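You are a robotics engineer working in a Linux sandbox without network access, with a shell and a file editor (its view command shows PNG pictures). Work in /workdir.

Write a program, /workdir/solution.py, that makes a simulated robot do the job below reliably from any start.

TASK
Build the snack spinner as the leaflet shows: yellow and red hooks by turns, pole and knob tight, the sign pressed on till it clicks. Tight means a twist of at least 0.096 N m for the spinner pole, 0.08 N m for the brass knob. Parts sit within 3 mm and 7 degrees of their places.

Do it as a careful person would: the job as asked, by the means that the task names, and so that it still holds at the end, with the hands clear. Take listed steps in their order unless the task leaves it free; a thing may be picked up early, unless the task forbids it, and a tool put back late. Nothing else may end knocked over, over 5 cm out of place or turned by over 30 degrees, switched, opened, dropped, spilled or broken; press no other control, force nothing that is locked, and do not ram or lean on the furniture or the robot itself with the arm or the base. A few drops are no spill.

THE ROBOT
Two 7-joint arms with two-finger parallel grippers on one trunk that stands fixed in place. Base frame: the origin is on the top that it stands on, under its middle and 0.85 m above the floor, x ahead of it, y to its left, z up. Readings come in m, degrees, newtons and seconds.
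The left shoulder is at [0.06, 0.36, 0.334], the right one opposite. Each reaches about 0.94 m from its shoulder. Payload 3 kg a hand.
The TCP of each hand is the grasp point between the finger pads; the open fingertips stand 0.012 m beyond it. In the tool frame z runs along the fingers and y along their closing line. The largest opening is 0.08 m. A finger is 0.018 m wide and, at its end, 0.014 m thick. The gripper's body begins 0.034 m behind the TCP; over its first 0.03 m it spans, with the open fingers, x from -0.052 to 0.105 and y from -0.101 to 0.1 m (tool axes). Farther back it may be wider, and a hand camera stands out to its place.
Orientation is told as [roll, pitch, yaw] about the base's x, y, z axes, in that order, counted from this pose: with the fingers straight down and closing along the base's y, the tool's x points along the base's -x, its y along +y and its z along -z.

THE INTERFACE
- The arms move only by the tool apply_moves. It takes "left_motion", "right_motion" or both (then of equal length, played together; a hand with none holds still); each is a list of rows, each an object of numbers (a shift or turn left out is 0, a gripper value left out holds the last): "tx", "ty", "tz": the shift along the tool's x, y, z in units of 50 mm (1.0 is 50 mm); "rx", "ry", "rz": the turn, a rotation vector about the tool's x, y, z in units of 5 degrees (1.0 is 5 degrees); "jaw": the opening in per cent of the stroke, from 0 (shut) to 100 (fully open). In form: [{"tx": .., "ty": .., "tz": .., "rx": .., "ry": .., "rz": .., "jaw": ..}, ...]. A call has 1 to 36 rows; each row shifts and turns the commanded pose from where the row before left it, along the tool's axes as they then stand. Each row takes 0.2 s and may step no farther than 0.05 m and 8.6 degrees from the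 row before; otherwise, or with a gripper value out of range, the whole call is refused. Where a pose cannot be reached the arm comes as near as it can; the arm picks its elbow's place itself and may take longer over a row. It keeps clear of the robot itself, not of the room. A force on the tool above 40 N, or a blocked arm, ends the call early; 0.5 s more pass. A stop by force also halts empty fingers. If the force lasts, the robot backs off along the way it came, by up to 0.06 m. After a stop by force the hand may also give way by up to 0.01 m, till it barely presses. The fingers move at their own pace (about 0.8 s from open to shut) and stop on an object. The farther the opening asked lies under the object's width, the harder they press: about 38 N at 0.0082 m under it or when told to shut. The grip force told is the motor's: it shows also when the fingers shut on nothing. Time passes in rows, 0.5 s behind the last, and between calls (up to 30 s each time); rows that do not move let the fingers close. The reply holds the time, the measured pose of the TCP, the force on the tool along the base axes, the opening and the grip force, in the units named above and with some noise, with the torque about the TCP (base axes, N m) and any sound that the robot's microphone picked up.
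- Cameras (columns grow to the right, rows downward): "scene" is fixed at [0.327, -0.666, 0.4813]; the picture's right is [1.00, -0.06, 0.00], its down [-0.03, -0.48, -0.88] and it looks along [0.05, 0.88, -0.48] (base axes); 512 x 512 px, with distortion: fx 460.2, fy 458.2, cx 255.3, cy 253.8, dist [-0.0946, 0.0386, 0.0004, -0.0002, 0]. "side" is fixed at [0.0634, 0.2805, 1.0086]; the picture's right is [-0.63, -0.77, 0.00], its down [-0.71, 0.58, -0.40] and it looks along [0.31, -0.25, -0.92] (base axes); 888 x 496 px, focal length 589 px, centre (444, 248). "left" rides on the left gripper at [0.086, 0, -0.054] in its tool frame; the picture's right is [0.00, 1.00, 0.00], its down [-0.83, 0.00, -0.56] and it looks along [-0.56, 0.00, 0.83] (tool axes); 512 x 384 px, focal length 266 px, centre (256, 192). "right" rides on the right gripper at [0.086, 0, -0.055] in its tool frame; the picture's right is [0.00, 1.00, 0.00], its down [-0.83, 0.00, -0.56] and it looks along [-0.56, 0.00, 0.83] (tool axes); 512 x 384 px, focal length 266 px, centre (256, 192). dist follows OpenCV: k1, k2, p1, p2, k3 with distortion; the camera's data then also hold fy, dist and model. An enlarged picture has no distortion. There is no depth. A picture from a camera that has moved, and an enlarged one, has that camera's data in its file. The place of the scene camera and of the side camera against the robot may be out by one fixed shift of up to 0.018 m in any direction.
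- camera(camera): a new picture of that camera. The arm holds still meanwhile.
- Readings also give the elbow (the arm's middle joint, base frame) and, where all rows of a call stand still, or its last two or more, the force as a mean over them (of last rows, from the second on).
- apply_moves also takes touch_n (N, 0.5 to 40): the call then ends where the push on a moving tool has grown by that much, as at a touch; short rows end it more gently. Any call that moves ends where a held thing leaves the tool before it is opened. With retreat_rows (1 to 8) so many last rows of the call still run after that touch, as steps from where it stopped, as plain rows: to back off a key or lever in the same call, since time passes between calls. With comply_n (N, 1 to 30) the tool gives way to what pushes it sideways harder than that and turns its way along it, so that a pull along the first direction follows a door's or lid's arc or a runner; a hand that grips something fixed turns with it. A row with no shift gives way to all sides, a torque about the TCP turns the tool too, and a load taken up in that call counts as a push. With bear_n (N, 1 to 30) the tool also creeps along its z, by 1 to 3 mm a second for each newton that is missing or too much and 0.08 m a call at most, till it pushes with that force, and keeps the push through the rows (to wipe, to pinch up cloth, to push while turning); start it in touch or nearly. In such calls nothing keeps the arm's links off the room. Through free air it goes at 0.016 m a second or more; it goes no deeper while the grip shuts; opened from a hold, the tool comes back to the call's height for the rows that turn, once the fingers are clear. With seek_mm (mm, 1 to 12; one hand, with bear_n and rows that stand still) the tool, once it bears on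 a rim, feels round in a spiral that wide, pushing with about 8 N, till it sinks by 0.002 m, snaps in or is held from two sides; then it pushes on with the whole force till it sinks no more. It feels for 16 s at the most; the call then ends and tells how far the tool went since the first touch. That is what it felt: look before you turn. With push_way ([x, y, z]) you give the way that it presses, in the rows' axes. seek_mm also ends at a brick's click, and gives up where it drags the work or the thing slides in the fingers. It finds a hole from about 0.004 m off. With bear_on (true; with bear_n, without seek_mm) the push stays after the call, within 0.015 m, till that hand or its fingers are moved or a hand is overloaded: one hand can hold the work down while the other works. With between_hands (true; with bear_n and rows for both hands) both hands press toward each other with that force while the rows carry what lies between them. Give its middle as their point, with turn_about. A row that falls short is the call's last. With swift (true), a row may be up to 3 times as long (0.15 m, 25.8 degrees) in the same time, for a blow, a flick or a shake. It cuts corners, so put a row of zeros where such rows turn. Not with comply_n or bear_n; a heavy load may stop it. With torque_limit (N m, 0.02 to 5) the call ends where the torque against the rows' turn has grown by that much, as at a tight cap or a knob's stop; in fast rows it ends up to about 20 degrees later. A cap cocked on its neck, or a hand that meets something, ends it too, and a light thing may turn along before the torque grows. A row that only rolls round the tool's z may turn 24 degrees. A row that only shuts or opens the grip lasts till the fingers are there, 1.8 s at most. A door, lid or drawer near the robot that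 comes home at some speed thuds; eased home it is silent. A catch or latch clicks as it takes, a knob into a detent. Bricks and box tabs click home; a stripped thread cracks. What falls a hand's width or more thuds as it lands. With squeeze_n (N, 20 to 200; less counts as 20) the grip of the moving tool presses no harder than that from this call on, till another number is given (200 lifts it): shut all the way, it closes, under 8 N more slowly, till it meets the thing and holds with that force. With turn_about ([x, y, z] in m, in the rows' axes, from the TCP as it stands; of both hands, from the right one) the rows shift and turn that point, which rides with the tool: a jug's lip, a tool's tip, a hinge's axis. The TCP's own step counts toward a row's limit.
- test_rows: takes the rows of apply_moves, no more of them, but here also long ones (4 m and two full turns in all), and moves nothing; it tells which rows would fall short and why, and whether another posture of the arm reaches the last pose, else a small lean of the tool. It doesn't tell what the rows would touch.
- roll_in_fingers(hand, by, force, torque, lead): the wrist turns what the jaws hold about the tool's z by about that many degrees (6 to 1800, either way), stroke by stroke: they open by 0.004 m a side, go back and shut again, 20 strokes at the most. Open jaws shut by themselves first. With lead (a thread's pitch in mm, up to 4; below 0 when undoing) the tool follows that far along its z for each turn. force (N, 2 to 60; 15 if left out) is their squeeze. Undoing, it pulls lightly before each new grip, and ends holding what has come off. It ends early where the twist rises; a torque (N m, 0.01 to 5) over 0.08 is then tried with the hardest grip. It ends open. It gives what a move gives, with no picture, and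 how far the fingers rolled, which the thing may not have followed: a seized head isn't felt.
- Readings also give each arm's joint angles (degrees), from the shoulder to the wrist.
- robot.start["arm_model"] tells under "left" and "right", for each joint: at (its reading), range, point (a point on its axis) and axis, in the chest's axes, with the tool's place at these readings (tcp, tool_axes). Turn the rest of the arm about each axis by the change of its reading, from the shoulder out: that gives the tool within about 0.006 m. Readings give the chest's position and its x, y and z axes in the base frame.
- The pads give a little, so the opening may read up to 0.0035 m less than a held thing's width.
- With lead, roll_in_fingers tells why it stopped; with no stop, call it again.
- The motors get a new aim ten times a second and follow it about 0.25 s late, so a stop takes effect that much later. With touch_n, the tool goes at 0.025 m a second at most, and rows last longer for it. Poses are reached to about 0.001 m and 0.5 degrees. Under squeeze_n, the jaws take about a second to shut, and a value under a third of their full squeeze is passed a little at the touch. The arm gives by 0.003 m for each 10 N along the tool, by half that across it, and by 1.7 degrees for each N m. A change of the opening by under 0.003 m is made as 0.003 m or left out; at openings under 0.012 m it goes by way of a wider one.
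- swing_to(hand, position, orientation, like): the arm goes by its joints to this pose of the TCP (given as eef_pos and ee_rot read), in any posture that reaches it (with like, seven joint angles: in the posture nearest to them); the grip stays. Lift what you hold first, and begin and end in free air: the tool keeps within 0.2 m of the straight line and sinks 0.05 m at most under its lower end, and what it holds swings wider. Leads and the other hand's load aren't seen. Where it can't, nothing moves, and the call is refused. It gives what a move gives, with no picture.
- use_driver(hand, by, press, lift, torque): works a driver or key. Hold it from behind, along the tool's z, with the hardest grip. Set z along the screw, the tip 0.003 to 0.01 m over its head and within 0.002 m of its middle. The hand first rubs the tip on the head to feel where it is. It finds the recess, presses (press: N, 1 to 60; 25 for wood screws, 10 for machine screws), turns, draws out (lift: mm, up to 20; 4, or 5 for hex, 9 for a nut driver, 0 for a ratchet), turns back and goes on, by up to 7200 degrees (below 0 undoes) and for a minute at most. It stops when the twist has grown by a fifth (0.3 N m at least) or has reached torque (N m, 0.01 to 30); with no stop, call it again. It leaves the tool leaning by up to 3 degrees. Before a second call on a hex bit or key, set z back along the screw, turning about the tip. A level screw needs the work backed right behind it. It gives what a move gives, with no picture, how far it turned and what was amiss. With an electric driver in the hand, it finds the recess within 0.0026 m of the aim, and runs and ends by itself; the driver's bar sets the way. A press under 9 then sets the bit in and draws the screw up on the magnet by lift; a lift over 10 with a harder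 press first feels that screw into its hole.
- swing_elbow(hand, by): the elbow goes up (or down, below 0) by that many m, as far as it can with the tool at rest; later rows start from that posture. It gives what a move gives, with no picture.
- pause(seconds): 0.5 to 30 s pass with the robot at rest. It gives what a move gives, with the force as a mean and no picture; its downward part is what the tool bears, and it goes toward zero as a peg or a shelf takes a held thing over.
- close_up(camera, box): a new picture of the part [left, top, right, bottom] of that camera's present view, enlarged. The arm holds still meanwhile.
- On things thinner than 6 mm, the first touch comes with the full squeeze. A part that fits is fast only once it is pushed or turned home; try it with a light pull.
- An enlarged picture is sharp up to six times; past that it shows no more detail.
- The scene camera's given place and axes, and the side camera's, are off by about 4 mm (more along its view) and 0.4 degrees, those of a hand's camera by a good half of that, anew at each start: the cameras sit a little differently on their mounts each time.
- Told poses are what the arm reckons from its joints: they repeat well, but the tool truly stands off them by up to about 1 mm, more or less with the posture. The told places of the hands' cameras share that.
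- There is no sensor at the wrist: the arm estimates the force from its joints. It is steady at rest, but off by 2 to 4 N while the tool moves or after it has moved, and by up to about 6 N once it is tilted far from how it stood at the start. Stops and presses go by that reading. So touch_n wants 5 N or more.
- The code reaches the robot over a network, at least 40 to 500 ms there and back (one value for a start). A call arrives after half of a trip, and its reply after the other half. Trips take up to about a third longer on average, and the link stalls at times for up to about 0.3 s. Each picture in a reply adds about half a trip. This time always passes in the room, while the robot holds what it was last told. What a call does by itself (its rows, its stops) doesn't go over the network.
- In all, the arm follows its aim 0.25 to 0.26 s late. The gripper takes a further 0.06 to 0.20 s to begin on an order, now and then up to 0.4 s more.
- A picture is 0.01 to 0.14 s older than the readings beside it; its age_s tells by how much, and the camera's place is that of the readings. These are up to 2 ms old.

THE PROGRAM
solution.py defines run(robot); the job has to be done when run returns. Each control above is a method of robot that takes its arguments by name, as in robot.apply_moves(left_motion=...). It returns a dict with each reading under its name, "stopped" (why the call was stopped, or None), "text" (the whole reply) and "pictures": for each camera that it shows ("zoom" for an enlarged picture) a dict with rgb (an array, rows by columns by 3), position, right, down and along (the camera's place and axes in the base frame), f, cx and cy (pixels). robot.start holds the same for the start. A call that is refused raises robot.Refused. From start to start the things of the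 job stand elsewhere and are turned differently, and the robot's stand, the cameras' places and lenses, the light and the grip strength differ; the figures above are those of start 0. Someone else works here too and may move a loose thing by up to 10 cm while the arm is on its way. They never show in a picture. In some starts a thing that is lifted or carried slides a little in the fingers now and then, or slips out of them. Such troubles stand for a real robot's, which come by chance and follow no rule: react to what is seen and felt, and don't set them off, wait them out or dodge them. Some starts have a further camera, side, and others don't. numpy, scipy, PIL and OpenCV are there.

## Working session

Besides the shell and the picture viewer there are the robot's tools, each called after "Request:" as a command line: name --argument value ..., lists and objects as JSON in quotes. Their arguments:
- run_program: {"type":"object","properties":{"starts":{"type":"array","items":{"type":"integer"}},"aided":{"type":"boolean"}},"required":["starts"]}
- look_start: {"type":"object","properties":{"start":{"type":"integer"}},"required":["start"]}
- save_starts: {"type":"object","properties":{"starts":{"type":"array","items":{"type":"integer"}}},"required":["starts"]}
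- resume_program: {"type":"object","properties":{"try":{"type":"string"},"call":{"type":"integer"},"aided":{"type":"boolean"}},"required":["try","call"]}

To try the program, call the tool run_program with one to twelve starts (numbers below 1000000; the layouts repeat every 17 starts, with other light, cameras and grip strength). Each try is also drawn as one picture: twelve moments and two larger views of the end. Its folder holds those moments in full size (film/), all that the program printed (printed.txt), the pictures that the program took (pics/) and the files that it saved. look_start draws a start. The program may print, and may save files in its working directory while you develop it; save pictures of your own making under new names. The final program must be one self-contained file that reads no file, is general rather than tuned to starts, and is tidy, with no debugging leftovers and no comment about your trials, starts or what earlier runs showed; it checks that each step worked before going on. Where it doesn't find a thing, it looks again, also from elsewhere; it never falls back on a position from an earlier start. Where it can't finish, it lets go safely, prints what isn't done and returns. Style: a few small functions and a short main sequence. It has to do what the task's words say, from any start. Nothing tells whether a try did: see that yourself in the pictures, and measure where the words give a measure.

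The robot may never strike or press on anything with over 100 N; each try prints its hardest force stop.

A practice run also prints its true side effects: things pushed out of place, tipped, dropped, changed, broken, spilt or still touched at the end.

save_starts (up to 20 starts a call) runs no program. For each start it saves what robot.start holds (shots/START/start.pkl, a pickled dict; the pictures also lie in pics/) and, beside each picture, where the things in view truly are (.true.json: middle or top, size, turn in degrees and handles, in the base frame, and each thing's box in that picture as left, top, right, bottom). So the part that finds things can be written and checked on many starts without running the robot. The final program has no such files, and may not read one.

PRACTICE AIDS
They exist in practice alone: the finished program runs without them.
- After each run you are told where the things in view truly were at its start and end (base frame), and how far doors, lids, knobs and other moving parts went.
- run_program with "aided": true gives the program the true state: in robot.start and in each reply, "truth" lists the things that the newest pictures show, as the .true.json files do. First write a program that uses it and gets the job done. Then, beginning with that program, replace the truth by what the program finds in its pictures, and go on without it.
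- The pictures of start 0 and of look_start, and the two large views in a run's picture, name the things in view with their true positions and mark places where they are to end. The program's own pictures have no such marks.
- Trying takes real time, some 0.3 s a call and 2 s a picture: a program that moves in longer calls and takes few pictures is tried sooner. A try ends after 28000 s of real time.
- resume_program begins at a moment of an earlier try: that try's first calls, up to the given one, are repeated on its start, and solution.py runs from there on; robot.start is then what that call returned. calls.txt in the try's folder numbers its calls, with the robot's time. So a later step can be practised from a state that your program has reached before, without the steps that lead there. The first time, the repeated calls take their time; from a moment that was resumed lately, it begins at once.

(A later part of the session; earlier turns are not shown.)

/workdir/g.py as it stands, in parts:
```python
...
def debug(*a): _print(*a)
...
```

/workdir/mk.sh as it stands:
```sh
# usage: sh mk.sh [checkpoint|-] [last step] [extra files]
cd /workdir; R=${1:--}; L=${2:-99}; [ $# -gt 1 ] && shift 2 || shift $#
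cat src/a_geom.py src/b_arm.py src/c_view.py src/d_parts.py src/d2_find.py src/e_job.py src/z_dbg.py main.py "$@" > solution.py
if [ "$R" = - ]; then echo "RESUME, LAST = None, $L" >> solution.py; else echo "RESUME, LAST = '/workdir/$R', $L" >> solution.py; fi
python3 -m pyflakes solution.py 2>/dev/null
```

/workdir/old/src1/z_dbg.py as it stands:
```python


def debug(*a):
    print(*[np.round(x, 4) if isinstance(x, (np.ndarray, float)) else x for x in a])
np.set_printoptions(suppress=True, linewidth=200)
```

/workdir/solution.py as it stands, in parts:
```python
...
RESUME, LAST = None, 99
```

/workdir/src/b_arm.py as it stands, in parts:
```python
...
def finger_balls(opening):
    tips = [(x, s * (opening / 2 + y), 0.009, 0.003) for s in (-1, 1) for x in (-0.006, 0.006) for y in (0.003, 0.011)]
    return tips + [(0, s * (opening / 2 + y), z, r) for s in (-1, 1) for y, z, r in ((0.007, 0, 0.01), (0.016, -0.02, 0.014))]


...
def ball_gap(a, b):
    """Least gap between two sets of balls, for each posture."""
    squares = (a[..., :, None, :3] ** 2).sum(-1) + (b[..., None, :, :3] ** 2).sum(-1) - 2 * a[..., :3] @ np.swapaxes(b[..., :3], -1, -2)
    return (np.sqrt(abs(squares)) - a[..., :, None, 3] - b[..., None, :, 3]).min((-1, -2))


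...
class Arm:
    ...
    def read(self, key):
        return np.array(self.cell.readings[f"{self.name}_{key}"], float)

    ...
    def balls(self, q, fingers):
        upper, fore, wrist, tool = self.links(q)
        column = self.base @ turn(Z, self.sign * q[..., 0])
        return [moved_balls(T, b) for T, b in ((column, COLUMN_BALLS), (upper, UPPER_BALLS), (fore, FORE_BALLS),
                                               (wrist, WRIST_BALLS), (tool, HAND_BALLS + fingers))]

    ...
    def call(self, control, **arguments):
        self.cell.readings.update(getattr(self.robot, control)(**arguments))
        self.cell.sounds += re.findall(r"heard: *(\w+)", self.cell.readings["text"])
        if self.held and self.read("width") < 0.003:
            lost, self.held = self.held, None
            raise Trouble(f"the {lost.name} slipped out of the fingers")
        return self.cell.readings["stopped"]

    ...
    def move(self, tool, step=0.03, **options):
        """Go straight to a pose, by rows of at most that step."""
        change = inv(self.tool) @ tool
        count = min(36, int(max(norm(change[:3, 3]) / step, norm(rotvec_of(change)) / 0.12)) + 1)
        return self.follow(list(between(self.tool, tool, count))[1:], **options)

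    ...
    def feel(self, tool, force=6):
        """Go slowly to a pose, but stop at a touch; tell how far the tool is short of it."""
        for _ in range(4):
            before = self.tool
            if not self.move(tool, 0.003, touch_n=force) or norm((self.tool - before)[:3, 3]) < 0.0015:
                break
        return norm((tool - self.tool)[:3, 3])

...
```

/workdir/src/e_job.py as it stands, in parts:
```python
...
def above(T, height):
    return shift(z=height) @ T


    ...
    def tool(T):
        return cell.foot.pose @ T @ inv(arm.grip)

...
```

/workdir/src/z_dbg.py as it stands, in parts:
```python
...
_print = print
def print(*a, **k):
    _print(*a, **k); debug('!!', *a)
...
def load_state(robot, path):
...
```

```bash
cd /workdir && sed -n '/== checkpoint 7/,/== checkpoint 8/p;/== checkpoint 11/,/== checkpoint 12/p' runs/059_start52/log.txt | cut -c1-260; echo ------; sed -n '/== checkpoint 8/,/== checkpoint 9/p' runs/059_start66/log.txt | cut -c1-260; echo -----; sed -n '/== checkpoint 11/,/== checkpoint 12/p' runs/059_start55/log.txt | cut -c1-260
```

```text
== checkpoint 7 call 636 t 953.1
hub [7.09 6.48 6.06 5.79 5.55 5.52 4.4  7.15 5.89 5.88 6.06 6.39 7.09] 0
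grip yellow hook left 4.4 tilt 15.0 [  58.   30.  -91.  164. -116.  -19.   -1.] t 973.2
  locate yellow hook [0.54] [281.19 502.6   21.04] [ 1.76 -0.28  0.04] [-0.  -0.   0.2]
!! yellow hook: the left hand was stopped: stopped in row 1 (left hand): the arm was blocked (arm near the robot's body); the commanded pose is now the measured one
hub [7.09 6.53 6.13 5.85 5.59 5.54 4.38 7.25 5.89 5.93 6.13 6.45 7.09] 0
grip yellow hook left 4.38 tilt 15.0 [  58.   30.  -91.  164. -116.  -19.   -1.] t 988.3
  locate yellow hook [0.62] [281.2  502.51  21.  ] [0.09 0.01 0.  ] [-0. -0. -0.]
  locate yellow hook [0.65] [281.07 502.69  21.06] [-0.18 -0.13  0.06] [-0.  -0.1 -0. ]
  shut t=997 [282.  484.8  36.8] F [-2.7 -1.4 -0.9] w 6.8 g 44.9 | None | stops so far: 1
  square [0.13 0.09 0.3 ]
  at [ 18. -41.  -9. 158.  11.  67.  70.] [50.    0.   99.42] [50.    0.   69.42] t 1009.1
  held yellow hook 0.69 0.69/0.70 [-0.21 -0.15 -0.61] [ 0.2  0.  -0.1]
  locate spinner [0.6] [318.2  189.48   0.12] [-1.06 -0.27 -0.12] [0.  0.3 0.7]
  held yellow hook 0.7 0.70/0.75 [-0.04  0.32 -0.08] [-0.1 -0.   0. ]
  locate spinner [0.6] [317.73 189.49   0.29] [-0.43  0.17  0.18] [ 0.   0.1 -0.2]
    -0.7,0.7,17.8(0) 0.7,-0.2,13.3(1) -0.0,0.1,7.0(0) 0.5,0.4,-0.4(1) 0.7,0.5,-0.7(3) 0.8,0.4,-0.7(9)
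  down t=1046 [334.2 223.5 217.1] F [ 0.3 -2.7  0.5] w 6.8 g 45.2 | None | stops so far: 1
  locate spinner [0.63] [317.48 188.57   0.34] [-0.54 -0.78  0.05] [0.  0.  0.2]
  locate yellow hook [0.61] [325.98 206.05 201.21] [ 0.01  0.09 -1.11] [-0.1  0.1  0. ]
== checkpoint 8 call 693 t 1049.2
== checkpoint 11 call 848 t 1305.7
hub [6.08 5.82 5.61 5.6  5.69 8.81 7.31 8.87 9.28 5.95 5.72 5.81 6.08] -3
grip red hook right 1.25 tilt 15.0 [56. 23.  3. 96. 11. 71. 47.] t 1328.0
  locate red hook [0.48] [335.98 193.31 201.77] [-1.69  1.07 -0.05] [-0.   0.  -0.2]
  locate red hook [0.63] [335.93 193.31 201.78] [-0.05  0.    0.01] [ 0.  -0.   0.2]
  guided t=1341 [341.6 162.  217.8] F [-0.2  0.3 -0.7] w 12.0 g 0.0 | None | stops so far: 1
grip yellow hook right 1.03 tilt 15.0 [55. 23.  5. 96. 10. 71. 47.] t 1350.4
  locate yellow hook [0.52] [335.32 195.08 201.8 ] [-2.07  2.92 -0.05] [-0.  0.  8.]
grip yellow hook right 1.03 tilt 15.0 [61. 24. -2. 93. 11. 74. 39.] t 1353.5
  locate yellow hook [0.55] [335.2  195.1  201.78] [-0.12  0.06 -0.02] [ 0.   0.  -0.3]
  locate yellow hook [0.68] [335.28 194.89 201.77] [ 0.02 -0.23 -0.01] [0.  0.  0.1]
  guided t=1367 [353.  182.3 217.9] F [ 0.7 -1.2 -0.7] w 12.0 g 0.0 | None | stops so far: 1
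!! red hook: the left arm was stopped on its way: stopped in row 16 (left hand): the arm was blocked (arm near the robot's body); the commanded pose is now the measured one
hub [ 6.84  6.05  5.52  5.18  4.91  4.69  3.46  5.35  9.22  9.52  9.87 10.27  6.84] 0
!! red hook: the left arm was stopped on its way: stopped in row 11 (left hand): the arm was blocked (arm near the robot's body); the commanded pose is now the measured one
hub [ 6.83  6.04  5.52  5.17  4.91  4.69  3.47  5.35  9.23  9.52  9.87 10.28  6.83] 0
!! red hook: the left arm was stopped on its way: stopped in row 16 (left hand): the arm was blocked (arm near the robot's body); the commanded pose is now the measured one
hub [ 6.84  6.05  5.52  5.18  4.91  4.69  3.47  5.35  9.23  9.52  9.87 10.27  6.84] 0
grip red hook left 4.51 tilt 15.0 [ 17.  15. -23. 149. 149. -18. -65.] t 1454.3
  locate red hook [0.63] [319.96 504.31  20.99] [ 0.59 -1.57 -0.01] [ 0.  -0.   0.4]
  locate red hook [0.64] [320.33 504.46  21.05] [-0.16  0.37  0.05] [-0.   0.  -0.3]
  shut t=1465 [320.5 486.   38.4] F [-0.8 -2.4 -1.6] w 6.8 g 45.0 | None | stops so far: 4
  square [0.16 0.18 0.3 ]
  at [  29.  -40.   -2.  156.   14.   71. -120.] [-50.     0.    99.41] [-75.     0.    69.41] t 1476.7
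  held red hook 0.58 0.58/0.63 [ 0.1  -0.08  0.2 ] [-0.   0.7 -0.3]
  locate spinner [0.57] [319.43 189.05  -0.04] [ 0.43 -0.44 -0.29] [-0.   0.1 15.7]
  held red hook 0.53 0.53/0.54 [ 0.02 -0.25 -0.13] [ 0.1  0.1 -0.4]
  locate spinner [0.56] [319.31 188.95  -0.1 ] [-0.   -0.16 -0.06] [-0.   0.  -0.2]
    -0.2,0.1,17.4(1) -0.0,0.2,13.2(1) 0.0,0.1,6.9(1) 0.5,0.1,0.2(4) 0.7,0.3,-0.1(6) 0.6,0.3,-0.2(8)
  down t=1522 [341.5 219.1 218. ] F [2.3 1.9 2.8] w 6.8 g 45.1 | None | stops so far: 4
  locate spinner [0.57] [319.06 188.85   0.17] [-0.08 -0.26  0.28] [ 0.  -0.  -1.9]
  locate red hook [0.59] [330.36 204.07 202.39] [0.27 0.12 0.19] [ 0.2  0.2 -0.4]
== checkpoint 12 call 964 t 1525.3
------
== checkpoint 8 call 680 t 920.7
hub [7.64 7.35 7.42 7.65 7.85 7.11 5.79 6.49 6.56 6.84 7.19 7.52 7.64] 0
grip yellow hook left 5.79 tilt 15.0 [  81.   33.  -93.  166. -119.  -21.   15.] t 948.1
  locate yellow hook [0.58] [284.19 424.21  21.04] [-1.99  1.74  0.04] [ 0.  -0.   0.3]
!! yellow hook: the left hand was stopped: stopped in row 1 (left hand): the arm was blocked (arm near the robot's body); the commanded pose is now the measured one
hub [  7.65   7.68   7.77 101.1  100.8  100.5    5.76   6.35   6.4    6.65   6.95   7.31   7.65] 0
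grip yellow hook left 5.76 tilt 15.0 [  80.   33.  -92.  166. -119.  -22.   15.] t 961.1
  locate yellow hook [0.57] [284.19 423.64  21.  ] [0.56 0.05 0.  ] [0. 0. 0.]
  locate yellow hook [0.6] [284.17 423.17  20.97] [ 0.48  0.02 -0.07] [0.  0.1 0. ]
!! yellow hook: something is in the way at the yellow hook
hub [  7.58   7.61   7.7  101.1  100.8  100.5    5.68   6.27   6.32   6.58   6.87   7.23   7.58] 0
grip yellow hook left 5.68 tilt 15.0 [  80.   33.  -92.  166. -119.  -22.   15.] t 980.6
  locate yellow hook [0.55] [284.05 423.58  20.89] [-0.36 -0.16 -0.11] [ 0.   0.1 -0.1]
  locate yellow hook [0.56] [284.28 423.92  21.03] [-0.29  0.2  -0.06] [-0.  -0.1 -0.1]
  shut t=990 [282.7 406.2  37.5] F [ 3.1  0.  -0.1] w 6.8 g 36.0 | None | stops so far: 3
  square [ 0.21  0.02 -0.79]
  at [  46.  -52.   21.  164.    1.   61. -104.] [50.    0.   99.37] [50.    0.   69.37] t 1002.9
  held yellow hook 0.61 0.61/0.66 [-0.25 -0.19 -0.57] [ 0.2 -0.6 -0.3]
  locate spinner [0.48] [301.19 131.03  -1.  ] [1.58 1.2  0.01] [ 0.1 -0.1  0.1]
  held yellow hook 0.61 0.61/0.66 [0.04 0.05 0.13] [-0.   0.5  0.1]
  locate spinner [0.52] [301.61 131.31  -0.71] [0.43 0.26 0.29] [ 0.1 -0.1  0. ]
    0.7,-0.1,17.2(-1) -0.2,-0.1,12.4(1) 0.3,-0.3,5.3(2) 0.2,-0.3,0.5(6) 0.2,-0.3,0.5(9)
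  down t=1037 [265.1 119.8 217.4] F [ 5.7 -2.2  0.7] w 6.8 g 35.7 | None | stops so far: 3
  locate spinner [0.51] [301.98 131.3   -0.5 ] [ 0.38 -0.02  0.21] [-0.   0.  -0.6]
  locate yellow hook [0.53] [282.22 124.63 199.95] [ 1.04  0.28 -1.48] [-0.1 -0.  -0.3]
== checkpoint 9 call 756 t 1039.3
-----
== checkpoint 11 call 807 t 1118.7
hub [6.27 5.95 5.68 5.43 5.26 5.21 4.32 5.53 5.66 5.76 5.85 6.03 6.27] 0
grip red hook left 4.32 tilt 15.0 [-15.  10.   9. 150.  38.  22.  63.] t 1132.0
  locate red hook [0.32] [484.02 389.6   21.02] [3.34 0.43 0.02] [0.  0.  0.6]
  locate red hook [0.4] [484.02 389.58  21.02] [-0.02  0.    0.01] [-0.  -0.   0.1]
  shut t=1141 [478.7 407.4  37.2] F [-0.6  2.4  2.8] w 6.6 g 38.5 | None | 
  square [ 0.87  0.08 -3.62]
!! red hook: the red hook slipped out of the fingers
  look sign [0.83] [ 434. -141.   39.    0.]
  look red hook [0.16 0.16 0.15 0.02 0.04 0.01 0.03 0.   0.   0.03]
  look red hook [0.06 0.   0.13 0.   0.6 ] [502. 297.  23.   3.]
hub [9.63 9.36 9.13 8.92 8.7  8.71 7.19 8.34 8.53 8.76 9.04 9.32 9.63] 0
grip red hook left 7.19 tilt 15.0 [ -4.  12.   7. 147.  36.  23.  63.] t 1222.2
  locate red hook [0.51] [498.91 347.13  20.98] [ 0.36  0.55 -0.02] [-0.  -0.  -1.2]
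  locate red hook [0.51] [499.01 347.81  21.1 ] [-0.68  0.13  0.1 ] [-0.  0.  0.]
  shut t=1231 [499.4 332.3  38.2] F [0.  2.8 3.3] w 7.0 g 39.2 | None | 
  square [ 0.28  0.07 -1.51]
  at [ 48. -14.  -3. 134.  -7.  72. -25.] [-75.     0.    99.42] [-75.     0.    69.42] t 1241.3
  held red hook 0.59 0.59/0.58 [ 0.08 -0.18  0.59] [-0.   0.5  0.4]
  locate spinner [0.58] [360.84 116.06   0.8 ] [-0.1   0.55 -0.19] [ 0.  -0.1  0.4]
  held red hook 0.58 0.58/0.66 [ 0.05 -0.14  0.19] [ 0.   0.1 -0.2]
  locate spinner [0.61] [360.96 115.95   1.02] [ 0.16 -0.04  0.23] [-0.  -0.1  0.1]
    0.2,-0.2,16.7(0) 0.3,0.3,12.3(0) -0.0,0.0,11.5(7) 0.4,-0.5,11.4(10)
  down t=1281 [350.8 150.  231.1] F [1. 1. 6.] w 6.6 g 39.3 | None | 
  held red hook 0.54 0.54/0.60 [-0.03 -0.06 -0.17] [ 0.  -0.1 -0. ]
    0.4,-0.3,11.6(4) 0.8,-0.2,11.6(8)
  down t=1288 [350.6 150.9 231.1] F [2.2 0.4 5.2] w 6.6 g 39.1 | None | 
  held red hook 0.54 0.54/0.62 [-0.04  0.02 -0.24] [-0.  -0.1  0. ]
    -0.1,-0.3,12.3(4) -0.1,-0.2,11.8(8)
  down t=1294 [351.4 148.5 231.3] F [1.9 1.2 4.1] w 6.6 g 38.9 | None | 
  held red hook 0.56 0.56/0.63 [ 0.01 -0.07  0.06] [0.  0.1 0. ]
    0.5,-0.2,12.1(3) 0.8,-0.4,11.7(6) 1.0,-0.5,11.6(12)
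  down t=1302 [351.1 151.9 231.2] F [-0.2  1.9  4.4] w 6.6 g 38.5 | None | 
  held red hook 0.55 0.55/0.58 [-0.02  0.03 -0.14] [-0. -0. -0.]
    -0.0,0.7,11.9(1) 0.2,0.3,11.8(5) 0.3,0.1,11.7(10)
  down t=1310 [351.8 148.  231. ] F [1.2 2.3 4.3] w 6.6 g 38.6 | None | 
  held red hook 0.54 0.54/0.64 [-0.04  0.21 -0.12] [-0. -0. -0.]
    0.8,-0.3,11.7(6) 0.9,-0.4,11.7(9)
  down t=1316 [349.8 149.1 230.9] F [2.5 2.4 4.2] w 6.6 g 39.1 | None | 
  held red hook 0.54 0.54/0.64 [ 0.05 -0.02  0.24] [ 0.   0.2 -0.1]
    0.1,-0.1,11.6(6) 0.3,-0.2,11.6(10)
  down t=1323 [352.6 150.  230.9] F [1.  2.2 4.5] w 6.6 g 39.2 | None | 
  held red hook 0.52 0.52/0.60 [ 0.09 -0.15  0.29] [ 0.   0.  -0.1]
    -0.3,-0.1,11.7(6) 0.1,0.2,11.6(10)
  down t=1330 [349.6 150.6 231.3] F [0.  2.9 4.8] w 6.6 g 39.0 | None | 
  held red hook 0.55 0.55/0.61 [-0.09 -0.07 -0.46] [-0.  -0.2  0.2]
    -0.1,-0.1,12.0(4) 0.2,-0.3,12.0(8)
  down t=1338 [352.3 151.3 231.2] F [-0.3  2.8  4.9] w 6.6 g 38.7 | None | 
  held red hook 0.56 0.56/0.61 [0.03 0.03 0.12] [ 0.   0.1 -0.1]
    -0.4,0.2,11.9(6) -0.1,0.1,11.8(9)
  down t=1344 [350.2 148.4 231.4] F [1.4 1.4 2.2] w 6.6 g 39.3 | None | 
  held red hook 0.62 0.49/0.62 [ 2.23  0.56 -2.11] [-0.1  2.8  0.3]
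    0.5,-0.5,13.7(4) 0.7,-0.7,5.2(3) 0.7,-0.8,-0.2(4) 0.7,-0.6,-1.0(5) 0.8,-0.9,-1.2(10)
  down t=1357 [353.6 146.2 216.5] F [ 1.1 -1.1  1.7] w 6.6 g 39.3 | None | 
  locate spinner [0.59] [361.27 115.43   0.99] [ 0.52 -0.31 -0.03] [-0.   0.  -1.1]
  locate red hook [0.66] [356.17 134.19 202.96] [0.26 0.17 0.  ] [ 0.2  0.  -0.5]
== checkpoint 12 call 1003 t 1359.8
```

```bash
cd /workdir && ls runs/059_start55 | head -30; ls runs/059_start55/film; cat runs/059_start55/printed.txt | head; grep -n "" runs/059_start55/calls.txt | sed -n '812,845p' | cut -c1-220; grep -E "look (red|yellow) hook|locate (red|yellow) hook.* 2[01]\.[0-9]* *\]" runs/059_start55/log.txt | cut -c1-200
```

```text
calls.txt
ck0.pkl
ck1.pkl
ck10.pkl
ck11.pkl
ck12.pkl
ck13.pkl
ck2.pkl
ck3.pkl
ck4.pkl
ck5.pkl
ck6.pkl
ck7.pkl
ck8.pkl
ck9.pkl
film
film.png
k000.jpg
k001.jpg
k002.jpg
k003.jpg
k004.jpg
k005.jpg
k006.jpg
k007.jpg
k008.jpg
k009.jpg
k010.jpg
k011.jpg
k012.jpg
00_0s.png
01_54s.png
02_101s.png
03_142s.png
04_222s.png
05_342s.png
06_524s.png
07_685s.png
08_843s.png
09_992s.png
10_1224s.png
11_1467s.png
red hook: the red hook slipped out of the fingers
DONE
812:812 1133.5 s apply_moves
813:813 1134.3 s apply_moves
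814:814 1135.2 s apply_moves
815:815 1136.1 s apply_moves
816:816 1136.2 s close_up
817:817 1139.7 s apply_moves
818:818 1140.7 s apply_moves
819:819 1141.6 s apply_moves
820:820 1143.4 s apply_moves
821:821 1144.2 s apply_moves
822:822 1146.4 s swing_to
823:823 1147.6 s apply_moves
824:824 1149.0 s apply_moves
825:825 1151.6 s swing_to
826:826 1154.0 s swing_to
827:827 1155.0 s apply_moves
828:828 1157.6 s swing_to
829:829 1157.7 s camera
830:830 1158.6 s close_up
831:831 1161.7 s swing_to
832:832 1163.1 s swing_to
833:833 1164.5 s swing_to
834:834 1165.5 s apply_moves
835:835 1167.5 s swing_to
836:836 1167.6 s camera
837:837 1170.7 s close_up
838:838 1172.5 s close_up
839:839 1174.4 s close_up
840:840 1176.1 s close_up
841:841 1177.8 s close_up
842:842 1179.5 s close_up
843:843 1181.0 s close_up
844:844 1182.8 s close_up
845:845 1184.3 s close_up
  look yellow hook [0.5  0.59 0.58] [294. 344.  23.   0.] [412. 369.  22.   1.] [255. 337.  18.   2.]
  look red hook [0.13 0.16 0.18 0.56 0.11 0.56 0.59] [451. 378.  22.   1.] [333. 353.  22.   1.] [373. 361.  21.   0.]
  locate red hook [0.63] [441.21 428.47  21.12] [-0.99  1.31  0.12] [ 0.  -0.  -0.5]
  locate red hook [0.66] [441.44 428.53  21.52] [0.09 0.24 0.51] [-0.   0.2 -0.2]
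  look yellow hook [0.6  0.54 0.69] [440. 372.  22.   1.] [282. 352.  24.   1.] [321. 357.  22.   1.]
  look red hook [0.16 0.56 0.63 0.08 0.36] [401. 367.  22.   0.] [361. 363.  21.   0.] [472. 435.  22.   1.]
  locate yellow hook [0.61] [434.25 424.47  21.07] [-1.82  0.57  0.07] [-0.  -0.   0.1]
  locate yellow hook [0.62] [434.3  424.65  21.03] [-0.2   0.07  0.03] [ 0.  -0.  -0.1]
  locate yellow hook [0.65] [274.9  401.95  20.93] [ 0.27 -0.28 -0.07] [-0. -0.  1.]
  locate yellow hook [0.65] [275.1  401.73  21.02] [0.16 0.16 0.02] [ 0.   0.  -0.2]
  locate yellow hook [0.66] [314.07 407.14  20.97] [ 0.3  -0.78 -0.03] [-0.  -0.   1.3]
  locate yellow hook [0.64] [314.41 406.85  21.16] [0.3  0.29 0.16] [ 0.   0.1 -0.2]
  locate red hook [0.56] [392.93 419.17  20.98] [-1.89 -1.13 -0.02] [ 0.  -0.   0.5]
  locate red hook [0.64] [393.03 419.01  20.97] [ 0.18  0.08 -0.04] [ 0.  0. -0.]
  locate red hook [0.57] [353.24 413.23  20.92] [-0.59 -1.37 -0.08] [-0.   0.1  0.6]
  locate red hook [0.6] [353.01 413.48  20.96] [-0.22 -0.2  -0.11] [ 0.  -0.1  0.1]
  locate red hook [0.32] [484.02 389.6   21.02] [3.34 0.43 0.02] [0.  0.  0.6]
  locate red hook [0.4] [484.02 389.58  21.02] [-0.02  0.    0.01] [-0.  -0.   0.1]
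  look red hook [0.16 0.16 0.15 0.02 0.04 0.01 0.03 0.   0.   0.03]
  look red hook [0.06 0.   0.13 0.   0.6 ] [502. 297.  23.   3.]
  locate red hook [0.51] [498.91 347.13  20.98] [ 0.36  0.55 -0.02] [-0.  -0.  -1.2]
  locate red hook [0.51] [499.01 347.81  21.1 ] [-0.68  0.13  0.1 ] [-0.  0.  0.]
```

```bash
cd /workdir && ls runs/059_start55/ | grep -v "^k[0-9]" | head -40; ls runs/059_start55/k*.jpg | wc -l; ls runs/059_start55/pics | wc -l; ls runs/059_start55/pics | sed -n '1,3p'; ls runs/059_start55/pics | grep -E "^(8[0-4][0-9])_" | head -40; cat mont.py
```

```text
calls.txt
ck0.pkl
ck1.pkl
ck10.pkl
ck11.pkl
ck12.pkl
ck13.pkl
ck2.pkl
ck3.pkl
ck4.pkl
ck5.pkl
ck6.pkl
ck7.pkl
ck8.pkl
ck9.pkl
film
film.png
log.txt
pics
printed.txt
solution.py
238
434
000_left.json
000_left.png
000_right.json
801_zoom.json
801_zoom.png
802_zoom.json
802_zoom.png
803_zoom.json
803_zoom.png
805_zoom.json
805_zoom.png
825_zoom.json
825_zoom.png
826_zoom.json
826_zoom.png
831_zoom.json
831_zoom.png
836_zoom.json
836_zoom.png
844_zoom.json
844_zoom.png
845_zoom.json
845_zoom.png
847_zoom.json
847_zoom.png
849_zoom.json
849_zoom.png
import sys,cv2,numpy as np
def mont(files,out,cols=3,w=None):
    ims=[cv2.imread(f) if isinstance(f,str) else f for f in files]
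    if w: ims=[cv2.resize(i,(w,int(i.shape[0]*w/i.shape[1])),interpolation=cv2.INTER_AREA if w<i.shape[1] else cv2.INTER_CUBIC) for i in ims]
    H=max(i.shape[0] for i in ims);W=max(i.shape[1] for i in ims)
    rows=(len(ims)+cols-1)//cols
    o=np.zeros((rows*H,cols*W,3),np.uint8)
    for k,i in enumerate(ims):
        o[k//cols*H:k//cols*H+i.shape[0],k%cols*W:k%cols*W+i.shape[1]]=i
        if isinstance(files[k],str): cv2.putText(o,files[k].split('/')[-1][:-4],(k%cols*W+3,k//cols*H+12),0,0.4,(0,255,255),1)
    cv2.imwrite(out,o)
if __name__=='__main__':
    w=int(sys.argv[3]); mont(sys.argv[4:],sys.argv[1],int(sys.argv[2]),w or None)
```

View /workdir/runs/059_start55/film.png

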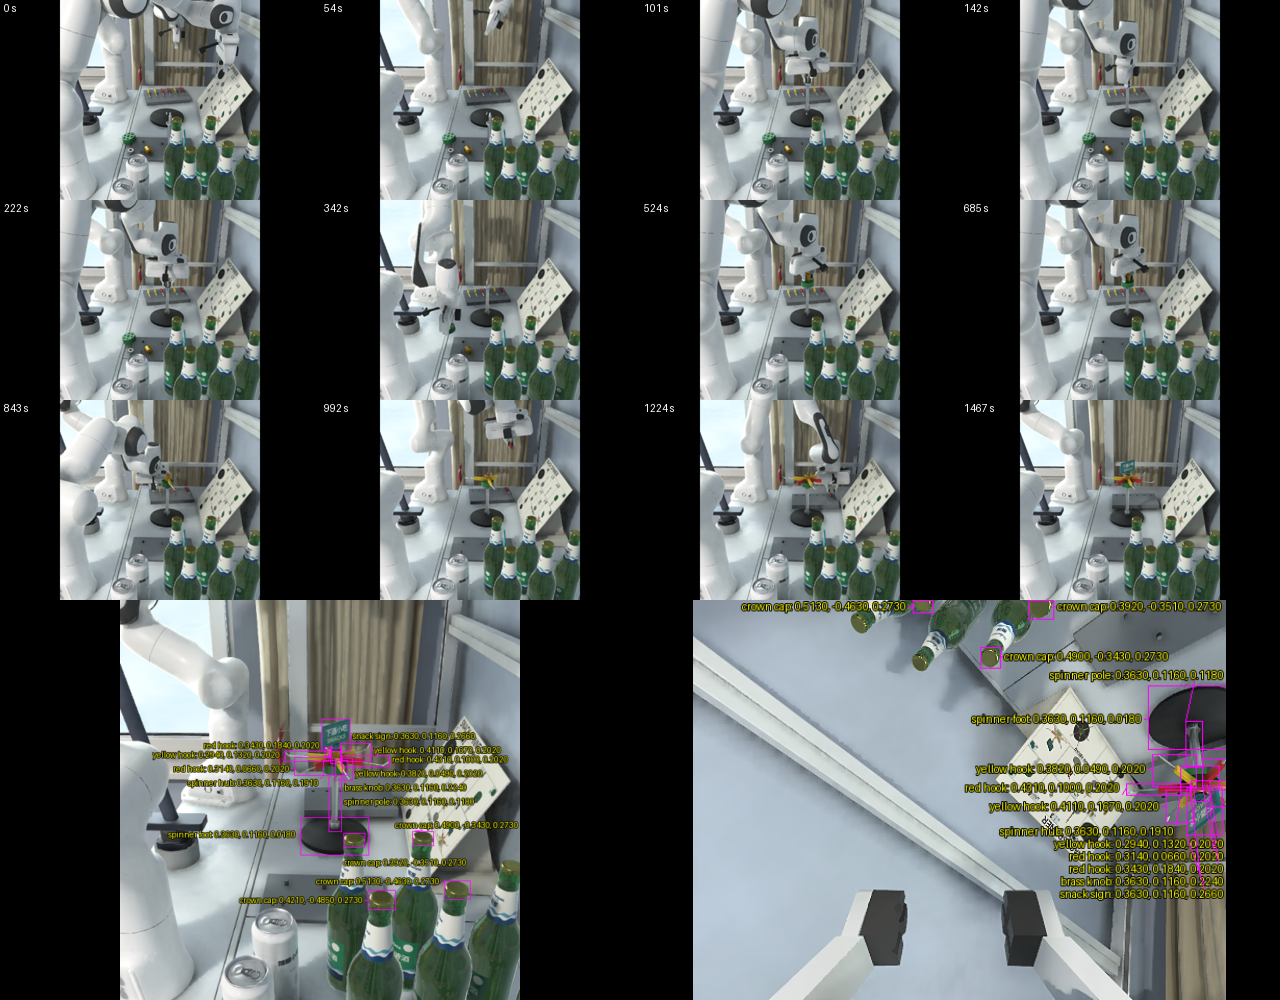

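```bash
cd /workdir && ls runs/059_start55/pics/*.png | awk -F/ '{print $NF}' | sed -n '150,190p' | tr '\n' ' '; python3 - <<'E'
import cv2,glob
fs=sorted(glob.glob('/workdir/runs/059_start55/k*.jpg'))
print(len(fs))
E
python3 mont.py /tmp/m.png 4 400 runs/059_start55/k{184,185,186,187,188,189,190,191,192,193,194,195}.jpg 2>/dev/null || python3 mont.py /tmp/m.png 4 400 $(for k in 184 185 186 187 188 189 190 191 192 193 194 195; do echo runs/059_start55/k$k.jpg; done)
```

```text
739_zoom.png 741_zoom.png 743_zoom.png 745_zoom.png 746_zoom.png 747_zoom.png 749_zoom.png 770_zoom.png 771_zoom.png 780_zoom.png 785_zoom.png 794_zoom.png 795_zoom.png 797_zoom.png 799_zoom.png 801_zoom.png 802_zoom.png 803_zoom.png 805_zoom.png 825_zoom.png 826_zoom.png 831_zoom.png 836_zoom.png 844_zoom.png 845_zoom.png 847_zoom.png 849_zoom.png 851_zoom.png 852_zoom.png 853_zoom.png 855_zoom.png 877_zoom.png 878_zoom.png 882_zoom.png 887_zoom.png 901_right.png 902_zoom.png 911_left.png 912_zoom.png 913_zoom.png 914_zoom.png 238
```

View /tmp/m.png

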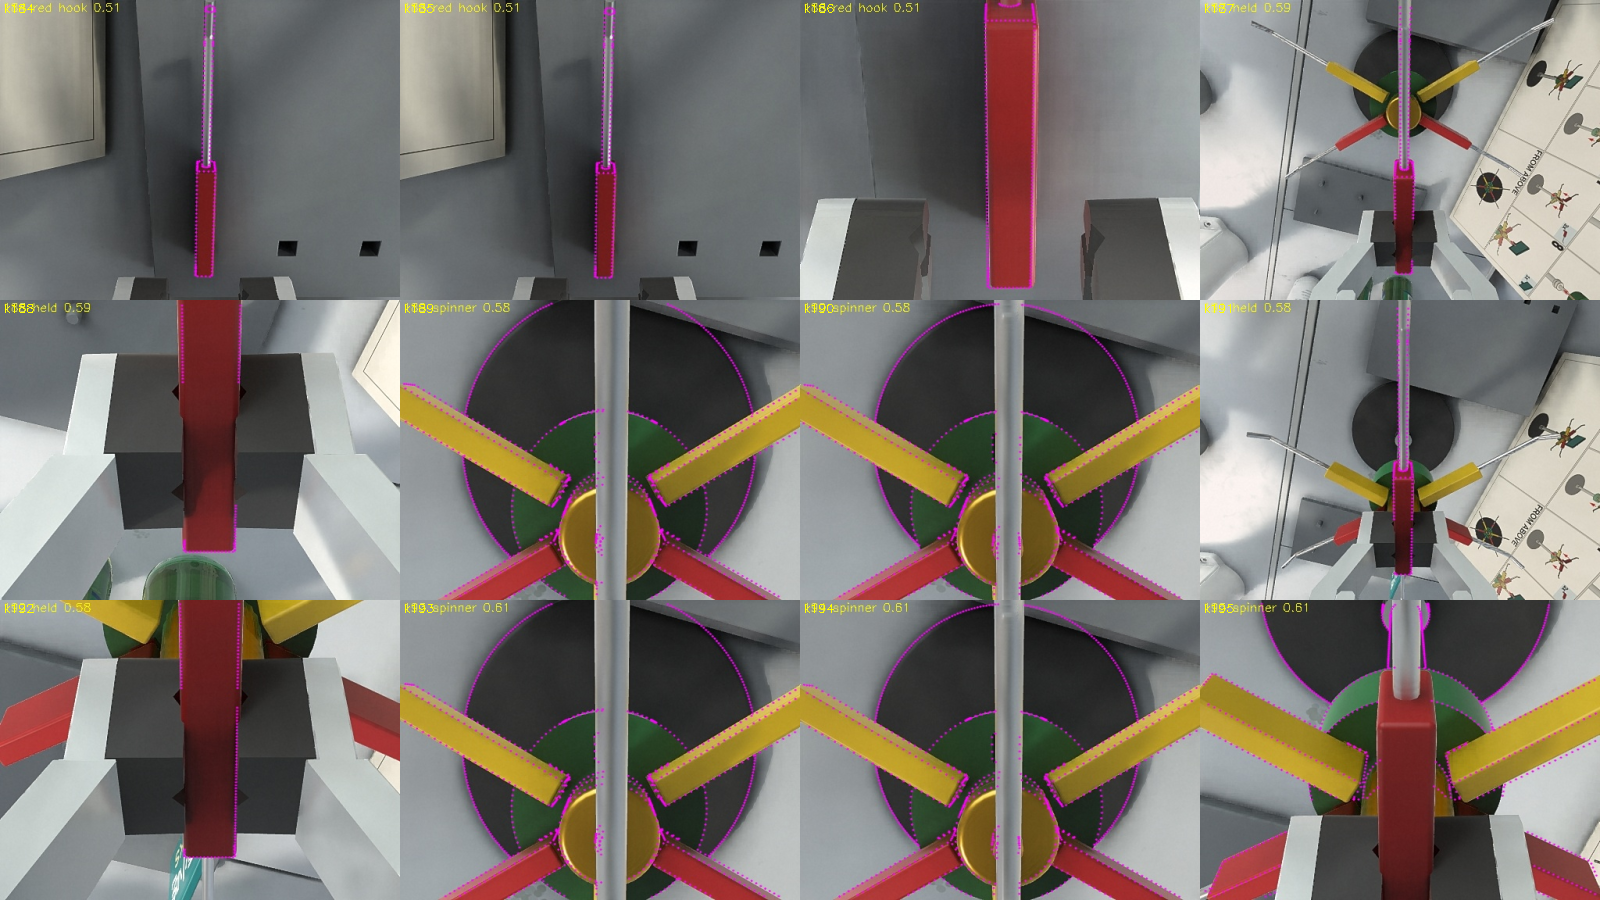

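```bash
cd /workdir && python3 mont.py /tmp/m.png 4 400 $(for k in 179 180 181 182 183; do echo runs/059_start55/k$k.jpg; done) runs/059_start55/pics/911_left.png; cat off.py; cat g.py | head -40; grep -l "near the robot's body" runs/*/printed.txt
```

```text
import pickle,json,glob,time,sys
for f in ('src/a_geom','src/b_arm','src/c_view','src/d_parts','src/d2_find','src/e_job','src/z_dbg'): exec(open(f'/workdir/{f}.py').read())
class Fake:
    def __init__(s,n): s.start=pickle.load(open(f'shots/{n}/start.pkl','rb'))
def zoom(o,point,radius):
    whole=View(o['whole'],o['eye'],o['screens']); n=o['big']['f']/whole.f
    k=np.clip(whole.f*radius/carry(inv(whole.eye),[point])[0,2]/192,1/6,1); half=whole.size/2*k
    c=np.clip(whole.project(point)-half,0,whole.size-2*half)
    M=np.array([[n*k,0,n*c[0]+0.5*n*k-0.5],[0,n*k,n*c[1]+0.5*n*k-0.5]])
    rgb=cv2.warpAffine(o['big']['rgb'],M,(512,384),flags=cv2.INTER_LINEAR|cv2.WARP_INVERSE_MAP)
    return View(dict(rgb=rgb,f=whole.f/k,cx=(256-c[0])/k,cy=(192-c[1])/k),o['eye'],o['screens'])
NAMES={'leaflet':'spinner leaflet','hub':'spinner hub','sign':'snack sign','part board':'pole board'}
def error(part,T,truth):
    ts=[t for t in truth if t['name']==NAMES.get(part.name,part.name)]
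    if part.name=='part board':
        s=[t for t in truth if t['name']=='snack sign'][0]; ts=[dict(centre=(shift(*s['centre'][:2],0.0105)@turn(Z,s['yaw']+90)@shift(-0.09))[:3,3])]
    m=part.shape.middle if part.name!='leaflet' else part.mark
    return min((carry(T,[m])[0]-t['centre'] for t in ts),key=norm)*1000 if ts else np.ones(3)*999
def true_screens(truth):
    L=[t for t in truth if t['name']=='spinner leaflet']; y=max(t['centre'][1] for t in truth if t['name'] in('crown cap','beer bottle'))
    s=[box((0.2,1),(-1,y+0.04),(0,0.28))]
    if not L: L=[t for t in things(CUR) if t['name']=='spinner leaflet']
    s+=placed(shift(*L[0]['centre'][:2],0)@turn(Z,L[0]['yaw']+90)@shift(-0.0964),[bar((-2,2),(-210,210),(0,328),turn(Y,36))])
    return s
from mont import mont
def overlay(v,shape,T,txt='',small=0):
    im=v.rgb[:,:,::-1].copy()
    for u in v.project(carry(T,shape.outline(T,v)[:,:3])): cv2.circle(im,tuple(int(x*16) for x in u),10,(255,0,255),-1,cv2.LINE_AA,4)
    cv2.putText(im,txt,(135,115) if small else (5,15),0,0.5,(0,255,255),1)
    return im

def things(n):
    out={}
    for f in glob.glob(f'shots/{n}/pics/*.true.json'):
        for t in json.load(open(f))['things']: out[t['name'],tuple(t['centre'])]=t
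    return list(out.values())
exec(open('off.py').read())
def debug(*a): _print(*a)
c,_=load_state(None,'runs/054_start67/ck10.pkl')
hook=c.hooks[4]; seats=[hole(c,k) for k in free_holes(c,hook)]
t=time.time(); opts=grip_options(c,hook,hook.holds,seats); _print(time.time()-t)
for cost,arm,hold,q in opts: _print(round(cost,2),arm.name,[i for i,(h,_) in enumerate(hook.holds) if np.allclose(h,hold)],q.round())
def guide(*a): _print('guide')
t=time.time(); turn_hub(c,hook,seats); _print(time.time()-t)
runs/053_start58/printed.txt
runs/059_start52/printed.txt
runs/059_start66/printed.txt
```

View /tmp/m.png

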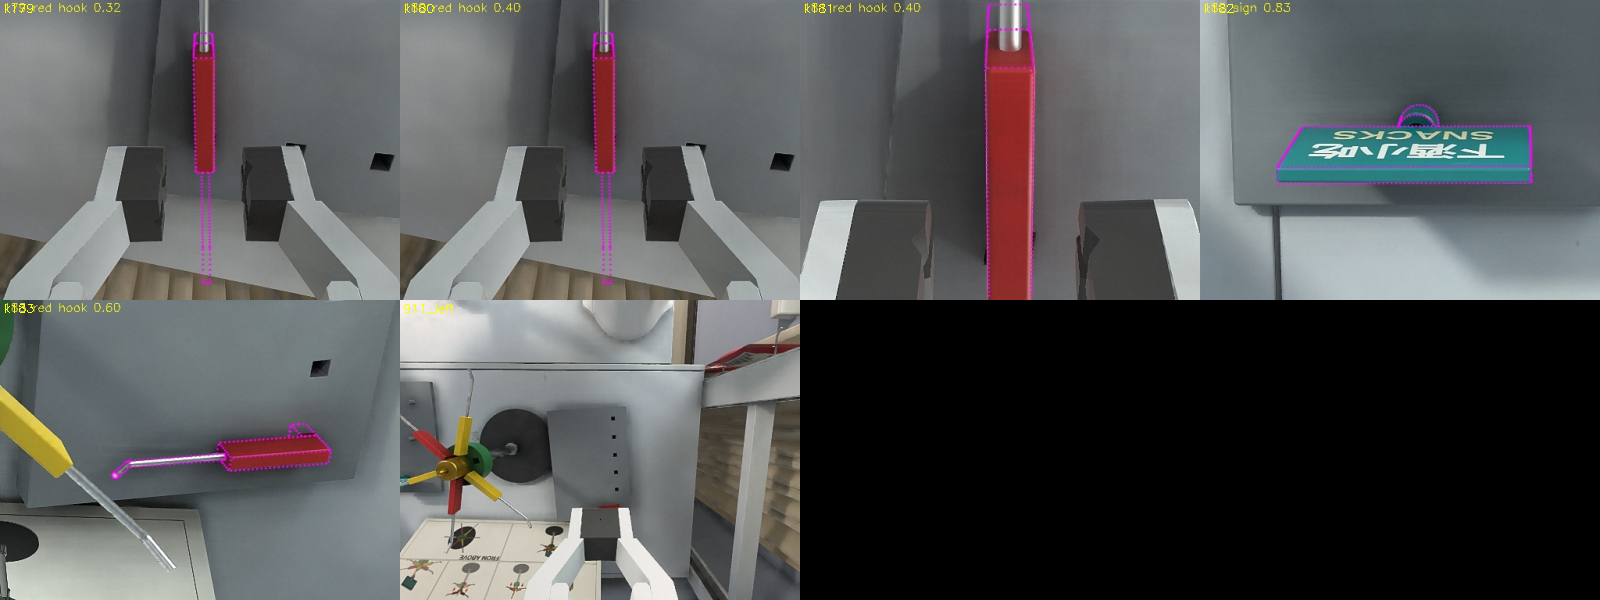

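```bash
cd /workdir && cat > e11.py <<'E'

def run(robot):
    cell, _ = load_state(robot, RESUME)
    cell.readings.update(robot.start)
    arm = cell.arms[1]
    def show(tag):
        arm.call("pause", seconds=0.6)
        debug(tag, arm.tool[:3, 3] * 1000, arm.read("ft_force"), arm.read("torque"), arm.read("width") * 1000, cell.readings["text"][-80:].replace("\n", " "))
        robot.camera(camera="left")
    show("start")
    for k in range(4):
        arm.move(above(arm.tool, 0.005), 0.005); show("up%d" % k)
    arm.move(above(arm.tool, 0.03)); show("up50")
    robot.camera(camera="scene")
    arm.move(above(arm.tool, -0.03)); show("down30")
    arm.feel(above(arm.tool, -0.02)); show("down")
E
sh mk.sh runs/059_start55/ck11.pkl 99 e11.py; cat > q3.py <<'E'
exec(open('off.py').read())
c,_=load_state(None,'runs/059_start52/ck7.pkl')
arm=c.arms[1]
import re
rows=[]
for f in sorted(glob.glob('runs/05[3-9]_*/log.txt')):
    L=open(f).read().split('\n')
    for i,l in enumerate(L):
        m=re.match(r'grip (.*) (left|right) ([\d.]+) tilt ([\d.]+) \[(.*)\]',l)
        if m:
            q=np.array(m[5].split(),float); a=c.arms[m[2]=='left']
            col,up,fore,wr,hand=a.balls(q,finger_balls(0.02))
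            g=[ball_gap(hand,col),ball_gap(hand,up),ball_gap(wr,col),ball_gap(fore,col),ball_gap(wr,up),ball_gap(hand,fore[:3])]
            bad=any('body' in x or 'in the way' in x for x in L[i+1:i+4])
            rows.append((q[3],f[5:16],m[1],m[2],m[3],m[4],q,(np.array(g)*1000).round(),bad))
rows.sort(key=lambda r:-r[0])
for r in rows[:34]: _print(*r[1:])
_print(arm.low,arm.high)
E
python3 q3.py; grep -B3 -A3 "body" runs/053_start58/log.txt | cut -c1-200
```

```text
054_start64 red hook left 3.21 15.0 [  6.  -4. -16. 170. -57.  19. -49.] [ 92. 188.  43.  45.  94.  63.] False
054_start65 red hook left 3.0 15.0 [  8.  -4. -19. 170. -59.  18. -49.] [ 93. 185.  42.  42.  94.  62.] False
054_start68 red hook left 2.7 15.0 [  8.  -4. -18. 170. -58.  19. -49.] [ 92. 187.  43.  43.  94.  63.] False
053_start56 red hook left 3.36 15.0 [ 16.  -3. -27. 169. -58.  19. -49.] [ 97. 191.  48.  39.  98.  63.] False
053_start61 red hook left 3.44 15.0 [ 55. -10. -68. 169. -68.  26. -41.] [ 89. 187.  13.   6.  96.  72.] False
059_start55 red hook left 2.55 15.0 [ 36.  -5. -46. 169. -54.  23. -41.] [ 95. 197.  37.  21. 100.  68.] False
059_start66 red hook left 2.69 15.0 [ 20.  -4. -32. 169. -60.  19. -49.] [ 98. 190.  47.  34.  98.  63.] False
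053_start58 red hook left 3.2 15.0 [ 31.  -6. -62. 168. -67.  20. -49.] [103. 188.  23.  14. 100.  65.] False
053_start59 red hook left 3.03 15.0 [ 26.  -4. -46. 168. -62.  19. -49.] [105. 192.  38.  26. 101.  63.] False
059_start67 red hook left 3.61 15.0 [ 93.  15. -86. 168.   0.  11. -89.] [132. 216.  46.   5. 130.  53.] False
053_start58 yellow hook left 4.39 15.0 [  62.   30.  -95.  167. -119.  -18.    7.] [ 25. 100.  14.  11.  84.  11.] False
053_start62 red hook left 3.71 15.0 [ 50.  -4. -61. 167. -63.  20. -49.] [109. 196.  30.  20. 105.  65.] False
054_start65 yellow hook left 2.15 0.0 [ 26.   2. -30. 166.   4.  13. -97.] [139. 226.  81.  51. 136.  56.] False
059_start52 red hook left 2.91 15.0 [ 33.  -1. -61. 166. -62.  16. -57.] [122. 198.  36.  25. 110.  60.] False
059_start66 yellow hook left 5.79 15.0 [  81.   33.  -93.  166. -119.  -21.   15.] [ 23. 102.  20.  16.  87.   6.] True
059_start66 yellow hook left 5.76 15.0 [  80.   33.  -92.  166. -119.  -22.   15.] [ 20. 102.  20.  16.  86.   5.] True
059_start66 yellow hook left 5.68 15.0 [  80.   33.  -92.  166. -119.  -22.   15.] [ 20. 102.  20.  16.  86.   5.] False
053_start60 spinner pole right 1.58 0.0 [ 13. -31.  18. 165.  13.  45.  79.] [130. 198. 109.  68. 136.  91.] False
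053_start62 brass knob right 2.16 15.69 [-16.  16.  58. 165. -15.  -1. -49.] [157. 217.  59.  32. 135.  36.] False
054_start65 spinner pole right 1.47 0.0 [  4. -31.  21. 165.  15.  45.  87.] [131. 199. 106.  65. 135.  91.] False
054_start65 red hook left 3.94 15.0 [ 74.   3. -80. 165. -46.  17. -57.] [129. 216.  38.  22. 120.  61.] False
059_start63 red hook left 3.7 15.0 [ 78.  -2. -85. 165. -54.  21. -49.] [122. 213.  33.  21. 117.  66.] False
053_start56 yellow hook left 4.85 15.0 [  80.   32.  -90.  164. -124.  -21.   23.] [ 23. 105.  25.  26.  90.   6.] False
053_start61 spinner pole right 1.41 0.0 [ 12. -30.  18. 164.  13.  45.  79.] [135. 202. 115.  73. 140.  91.] False
053_start61 hub right 2.45 0.0 [ 32.   5.   8. 164.  -3.  12.  31.] [155. 234. 106.  81. 146.  54.] False
053_start62 brass knob right 2.02 15.09 [-13.  16.  56. 164. -13.  -0. -49.] [165. 223.  67.  39. 140.  38.] False
054_start64 red hook left 3.18 15.0 [ 69.   3. -75. 164. -45.  17. -57.] [137. 221.  47.  29. 124.  61.] False
054_start67 spinner pole right 1.53 0.0 [ 13. -29.  16. 164.  11.  44.  79.] [137. 204. 116.  75. 141.  91.] False
054_start68 red hook left 2.85 15.0 [ 71.   3. -78. 164. -46.  17. -57.] [138. 220.  45.  28. 124.  61.] False
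059_start52 yellow hook left 4.4 15.0 [  58.   30.  -91.  164. -116.  -19.   -1.] [ 45. 116.  34.  26.  99.   9.] True
059_start52 yellow hook left 4.38 15.0 [  58.   30.  -91.  164. -116.  -19.   -1.] [ 45. 116.  34.  26.  99.   9.] False
059_start66 red hook left 2.66 15.0 [ 60.   2. -67. 164. -47.  17. -57.] [137. 220.  50.  32. 124.  61.] False
053_start56 spinner pole right 1.36 0.0 [ 14. -27.  12. 163.   8.  44.  79.] [142. 208. 123.  85. 147.  91.] False
053_start56 bearing ring right 4.83 30.0 [ 16.   3.  47. 163. -43.  42. -17.] [105. 207.  62.  51. 130.  89.] False
[-164.  -99. -164.    6. -164.  -33. -209.] [164.  99. 164. 174. 164. 179. 119.]
  look red hook [0.6  0.62 0.15 0.61] [380. 462.  21.   0.] [459. 472.  22.   1.] [340. 457.  22.   1.]
== checkpoint 6 call 551 t 700.4
hub [ 4.48  4.35  4.36  4.55  5.25 99.   99.   99.   99.   99.   99.    4.88] [0, 1, 2, 3, 4, 5] 0
!! yellow hook: the left arm was stopped on its way: stopped in row 8 (left hand): the arm was blocked (arm near the robot's body); the commanded pose is now the measured one
hub [ 4.39  4.29  4.33  4.5   5.22 99.   99.   99.   99.   99.   99.    4.73] [0, 1, 2, 3, 4, 5] 0
grip yellow hook left 4.39 tilt 15.0 [  62.   30.  -95.  167. -119.  -18.    7.] t 742.6
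  locate yellow hook [0.67] [255.81 496.78  20.94] [ 0.13  1.5  -0.06] [-0.   0.1  0.2]
```

Request:
resume_program --try "059_start55" --call 819

```text
start 55: the program ran to its end; ended at 1151 s after 25 calls; force stops 0; side effects: spinner hook6 is still touched; picture: runs/060_start55/film.png
truly, at the start (base frame, m): spinner foot middle [0.362, 0.116, 0.018], turned -107.0 degrees; bearing ring middle [0.221, -0.169, 0.014], turned -156.0 degrees; spinner hub middle [0.203, -0.088, 0.017], turned 90.0 degrees; yellow hook middle [0.256, 0.337, 0.023], turned -78.0 degrees; yellow hook middle [0.295, 0.345, 0.023], turned -78.0 degrees; red hook middle [0.334, 0.354, 0.023], turned -78.0 degrees; red hook middle [0.373, 0.362, 0.023], turned -78.0 degrees; yellow hook middle [0.413, 0.371, 0.023], turned -78.0 degrees; red hook middle [0.452, 0.379, 0.023], turned -78.0 degrees; spinner pole middle [0.375, -0.185, 0.106], turned -90.0 degrees; brass knob middle [0.289, -0.17, 0.023], turned 116.0 degrees; snack sign middle [0.435, -0.14, 0.042], turned -90.0 degrees; spinner leaflet middle [0.626, 0.098, 0.133], turned -90.0 degrees; right curtain middle [0.176, 0.723, 0.359], slid to 0.6446 (shut 0.0, open 0.806); bean packet middle [0.18, 0.59, 0.06], turned -90.0 degrees; hook board middle [0.355, 0.354, 0.011], turned -78.0 degrees
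truly, at the end (base frame, m): spinner foot middle [0.363, 0.116, 0.018], turned -107.0 degrees; bearing ring middle [0.362, 0.115, 0.176], turned -117.0 degrees; spinner hub middle [0.362, 0.116, 0.191], turned 107.0 degrees; yellow hook middle [0.41, 0.167, 0.202], turned 47.0 degrees; yellow hook middle [0.294, 0.132, 0.202], turned 167.0 degrees; red hook middle [0.492, 0.149, 0.004], turned 62.0 degrees; red hook middle [0.314, 0.065, 0.202], turned -133.0 degrees; yellow hook middle [0.363, 0.046, 0.019], turned -23.0 degrees; red hook middle [0.486, 0.383, 0.038], turned -70.0 degrees; spinner pole middle [0.363, 0.116, 0.118], turned -32.0 degrees; brass knob middle [0.363, 0.116, 0.224], turned -66.0 degrees; snack sign middle [0.435, -0.14, 0.042], turned -90.0 degrees; hook board middle [0.397, 0.347, 0.011], turned -69.0 degrees; spinner leaflet middle [0.627, 0.095, 0.133], turned -90.0 degrees; bean packet middle [0.18, 0.59, 0.06], turned -90.0 degrees; crown cap middle [0.392, -0.351, 0.273], turned -76.0 degrees
truly, parts that move: right curtain slides from 0 (shut) to 806 (open) mm: 644.6 at the start, 644.6 to 644.6 on the way, 644.6 at the end; ring pull turns from 0 (shut) to 85 (open) degrees: -0 at the start, -0 to -0 on the way, -0 at the end
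```

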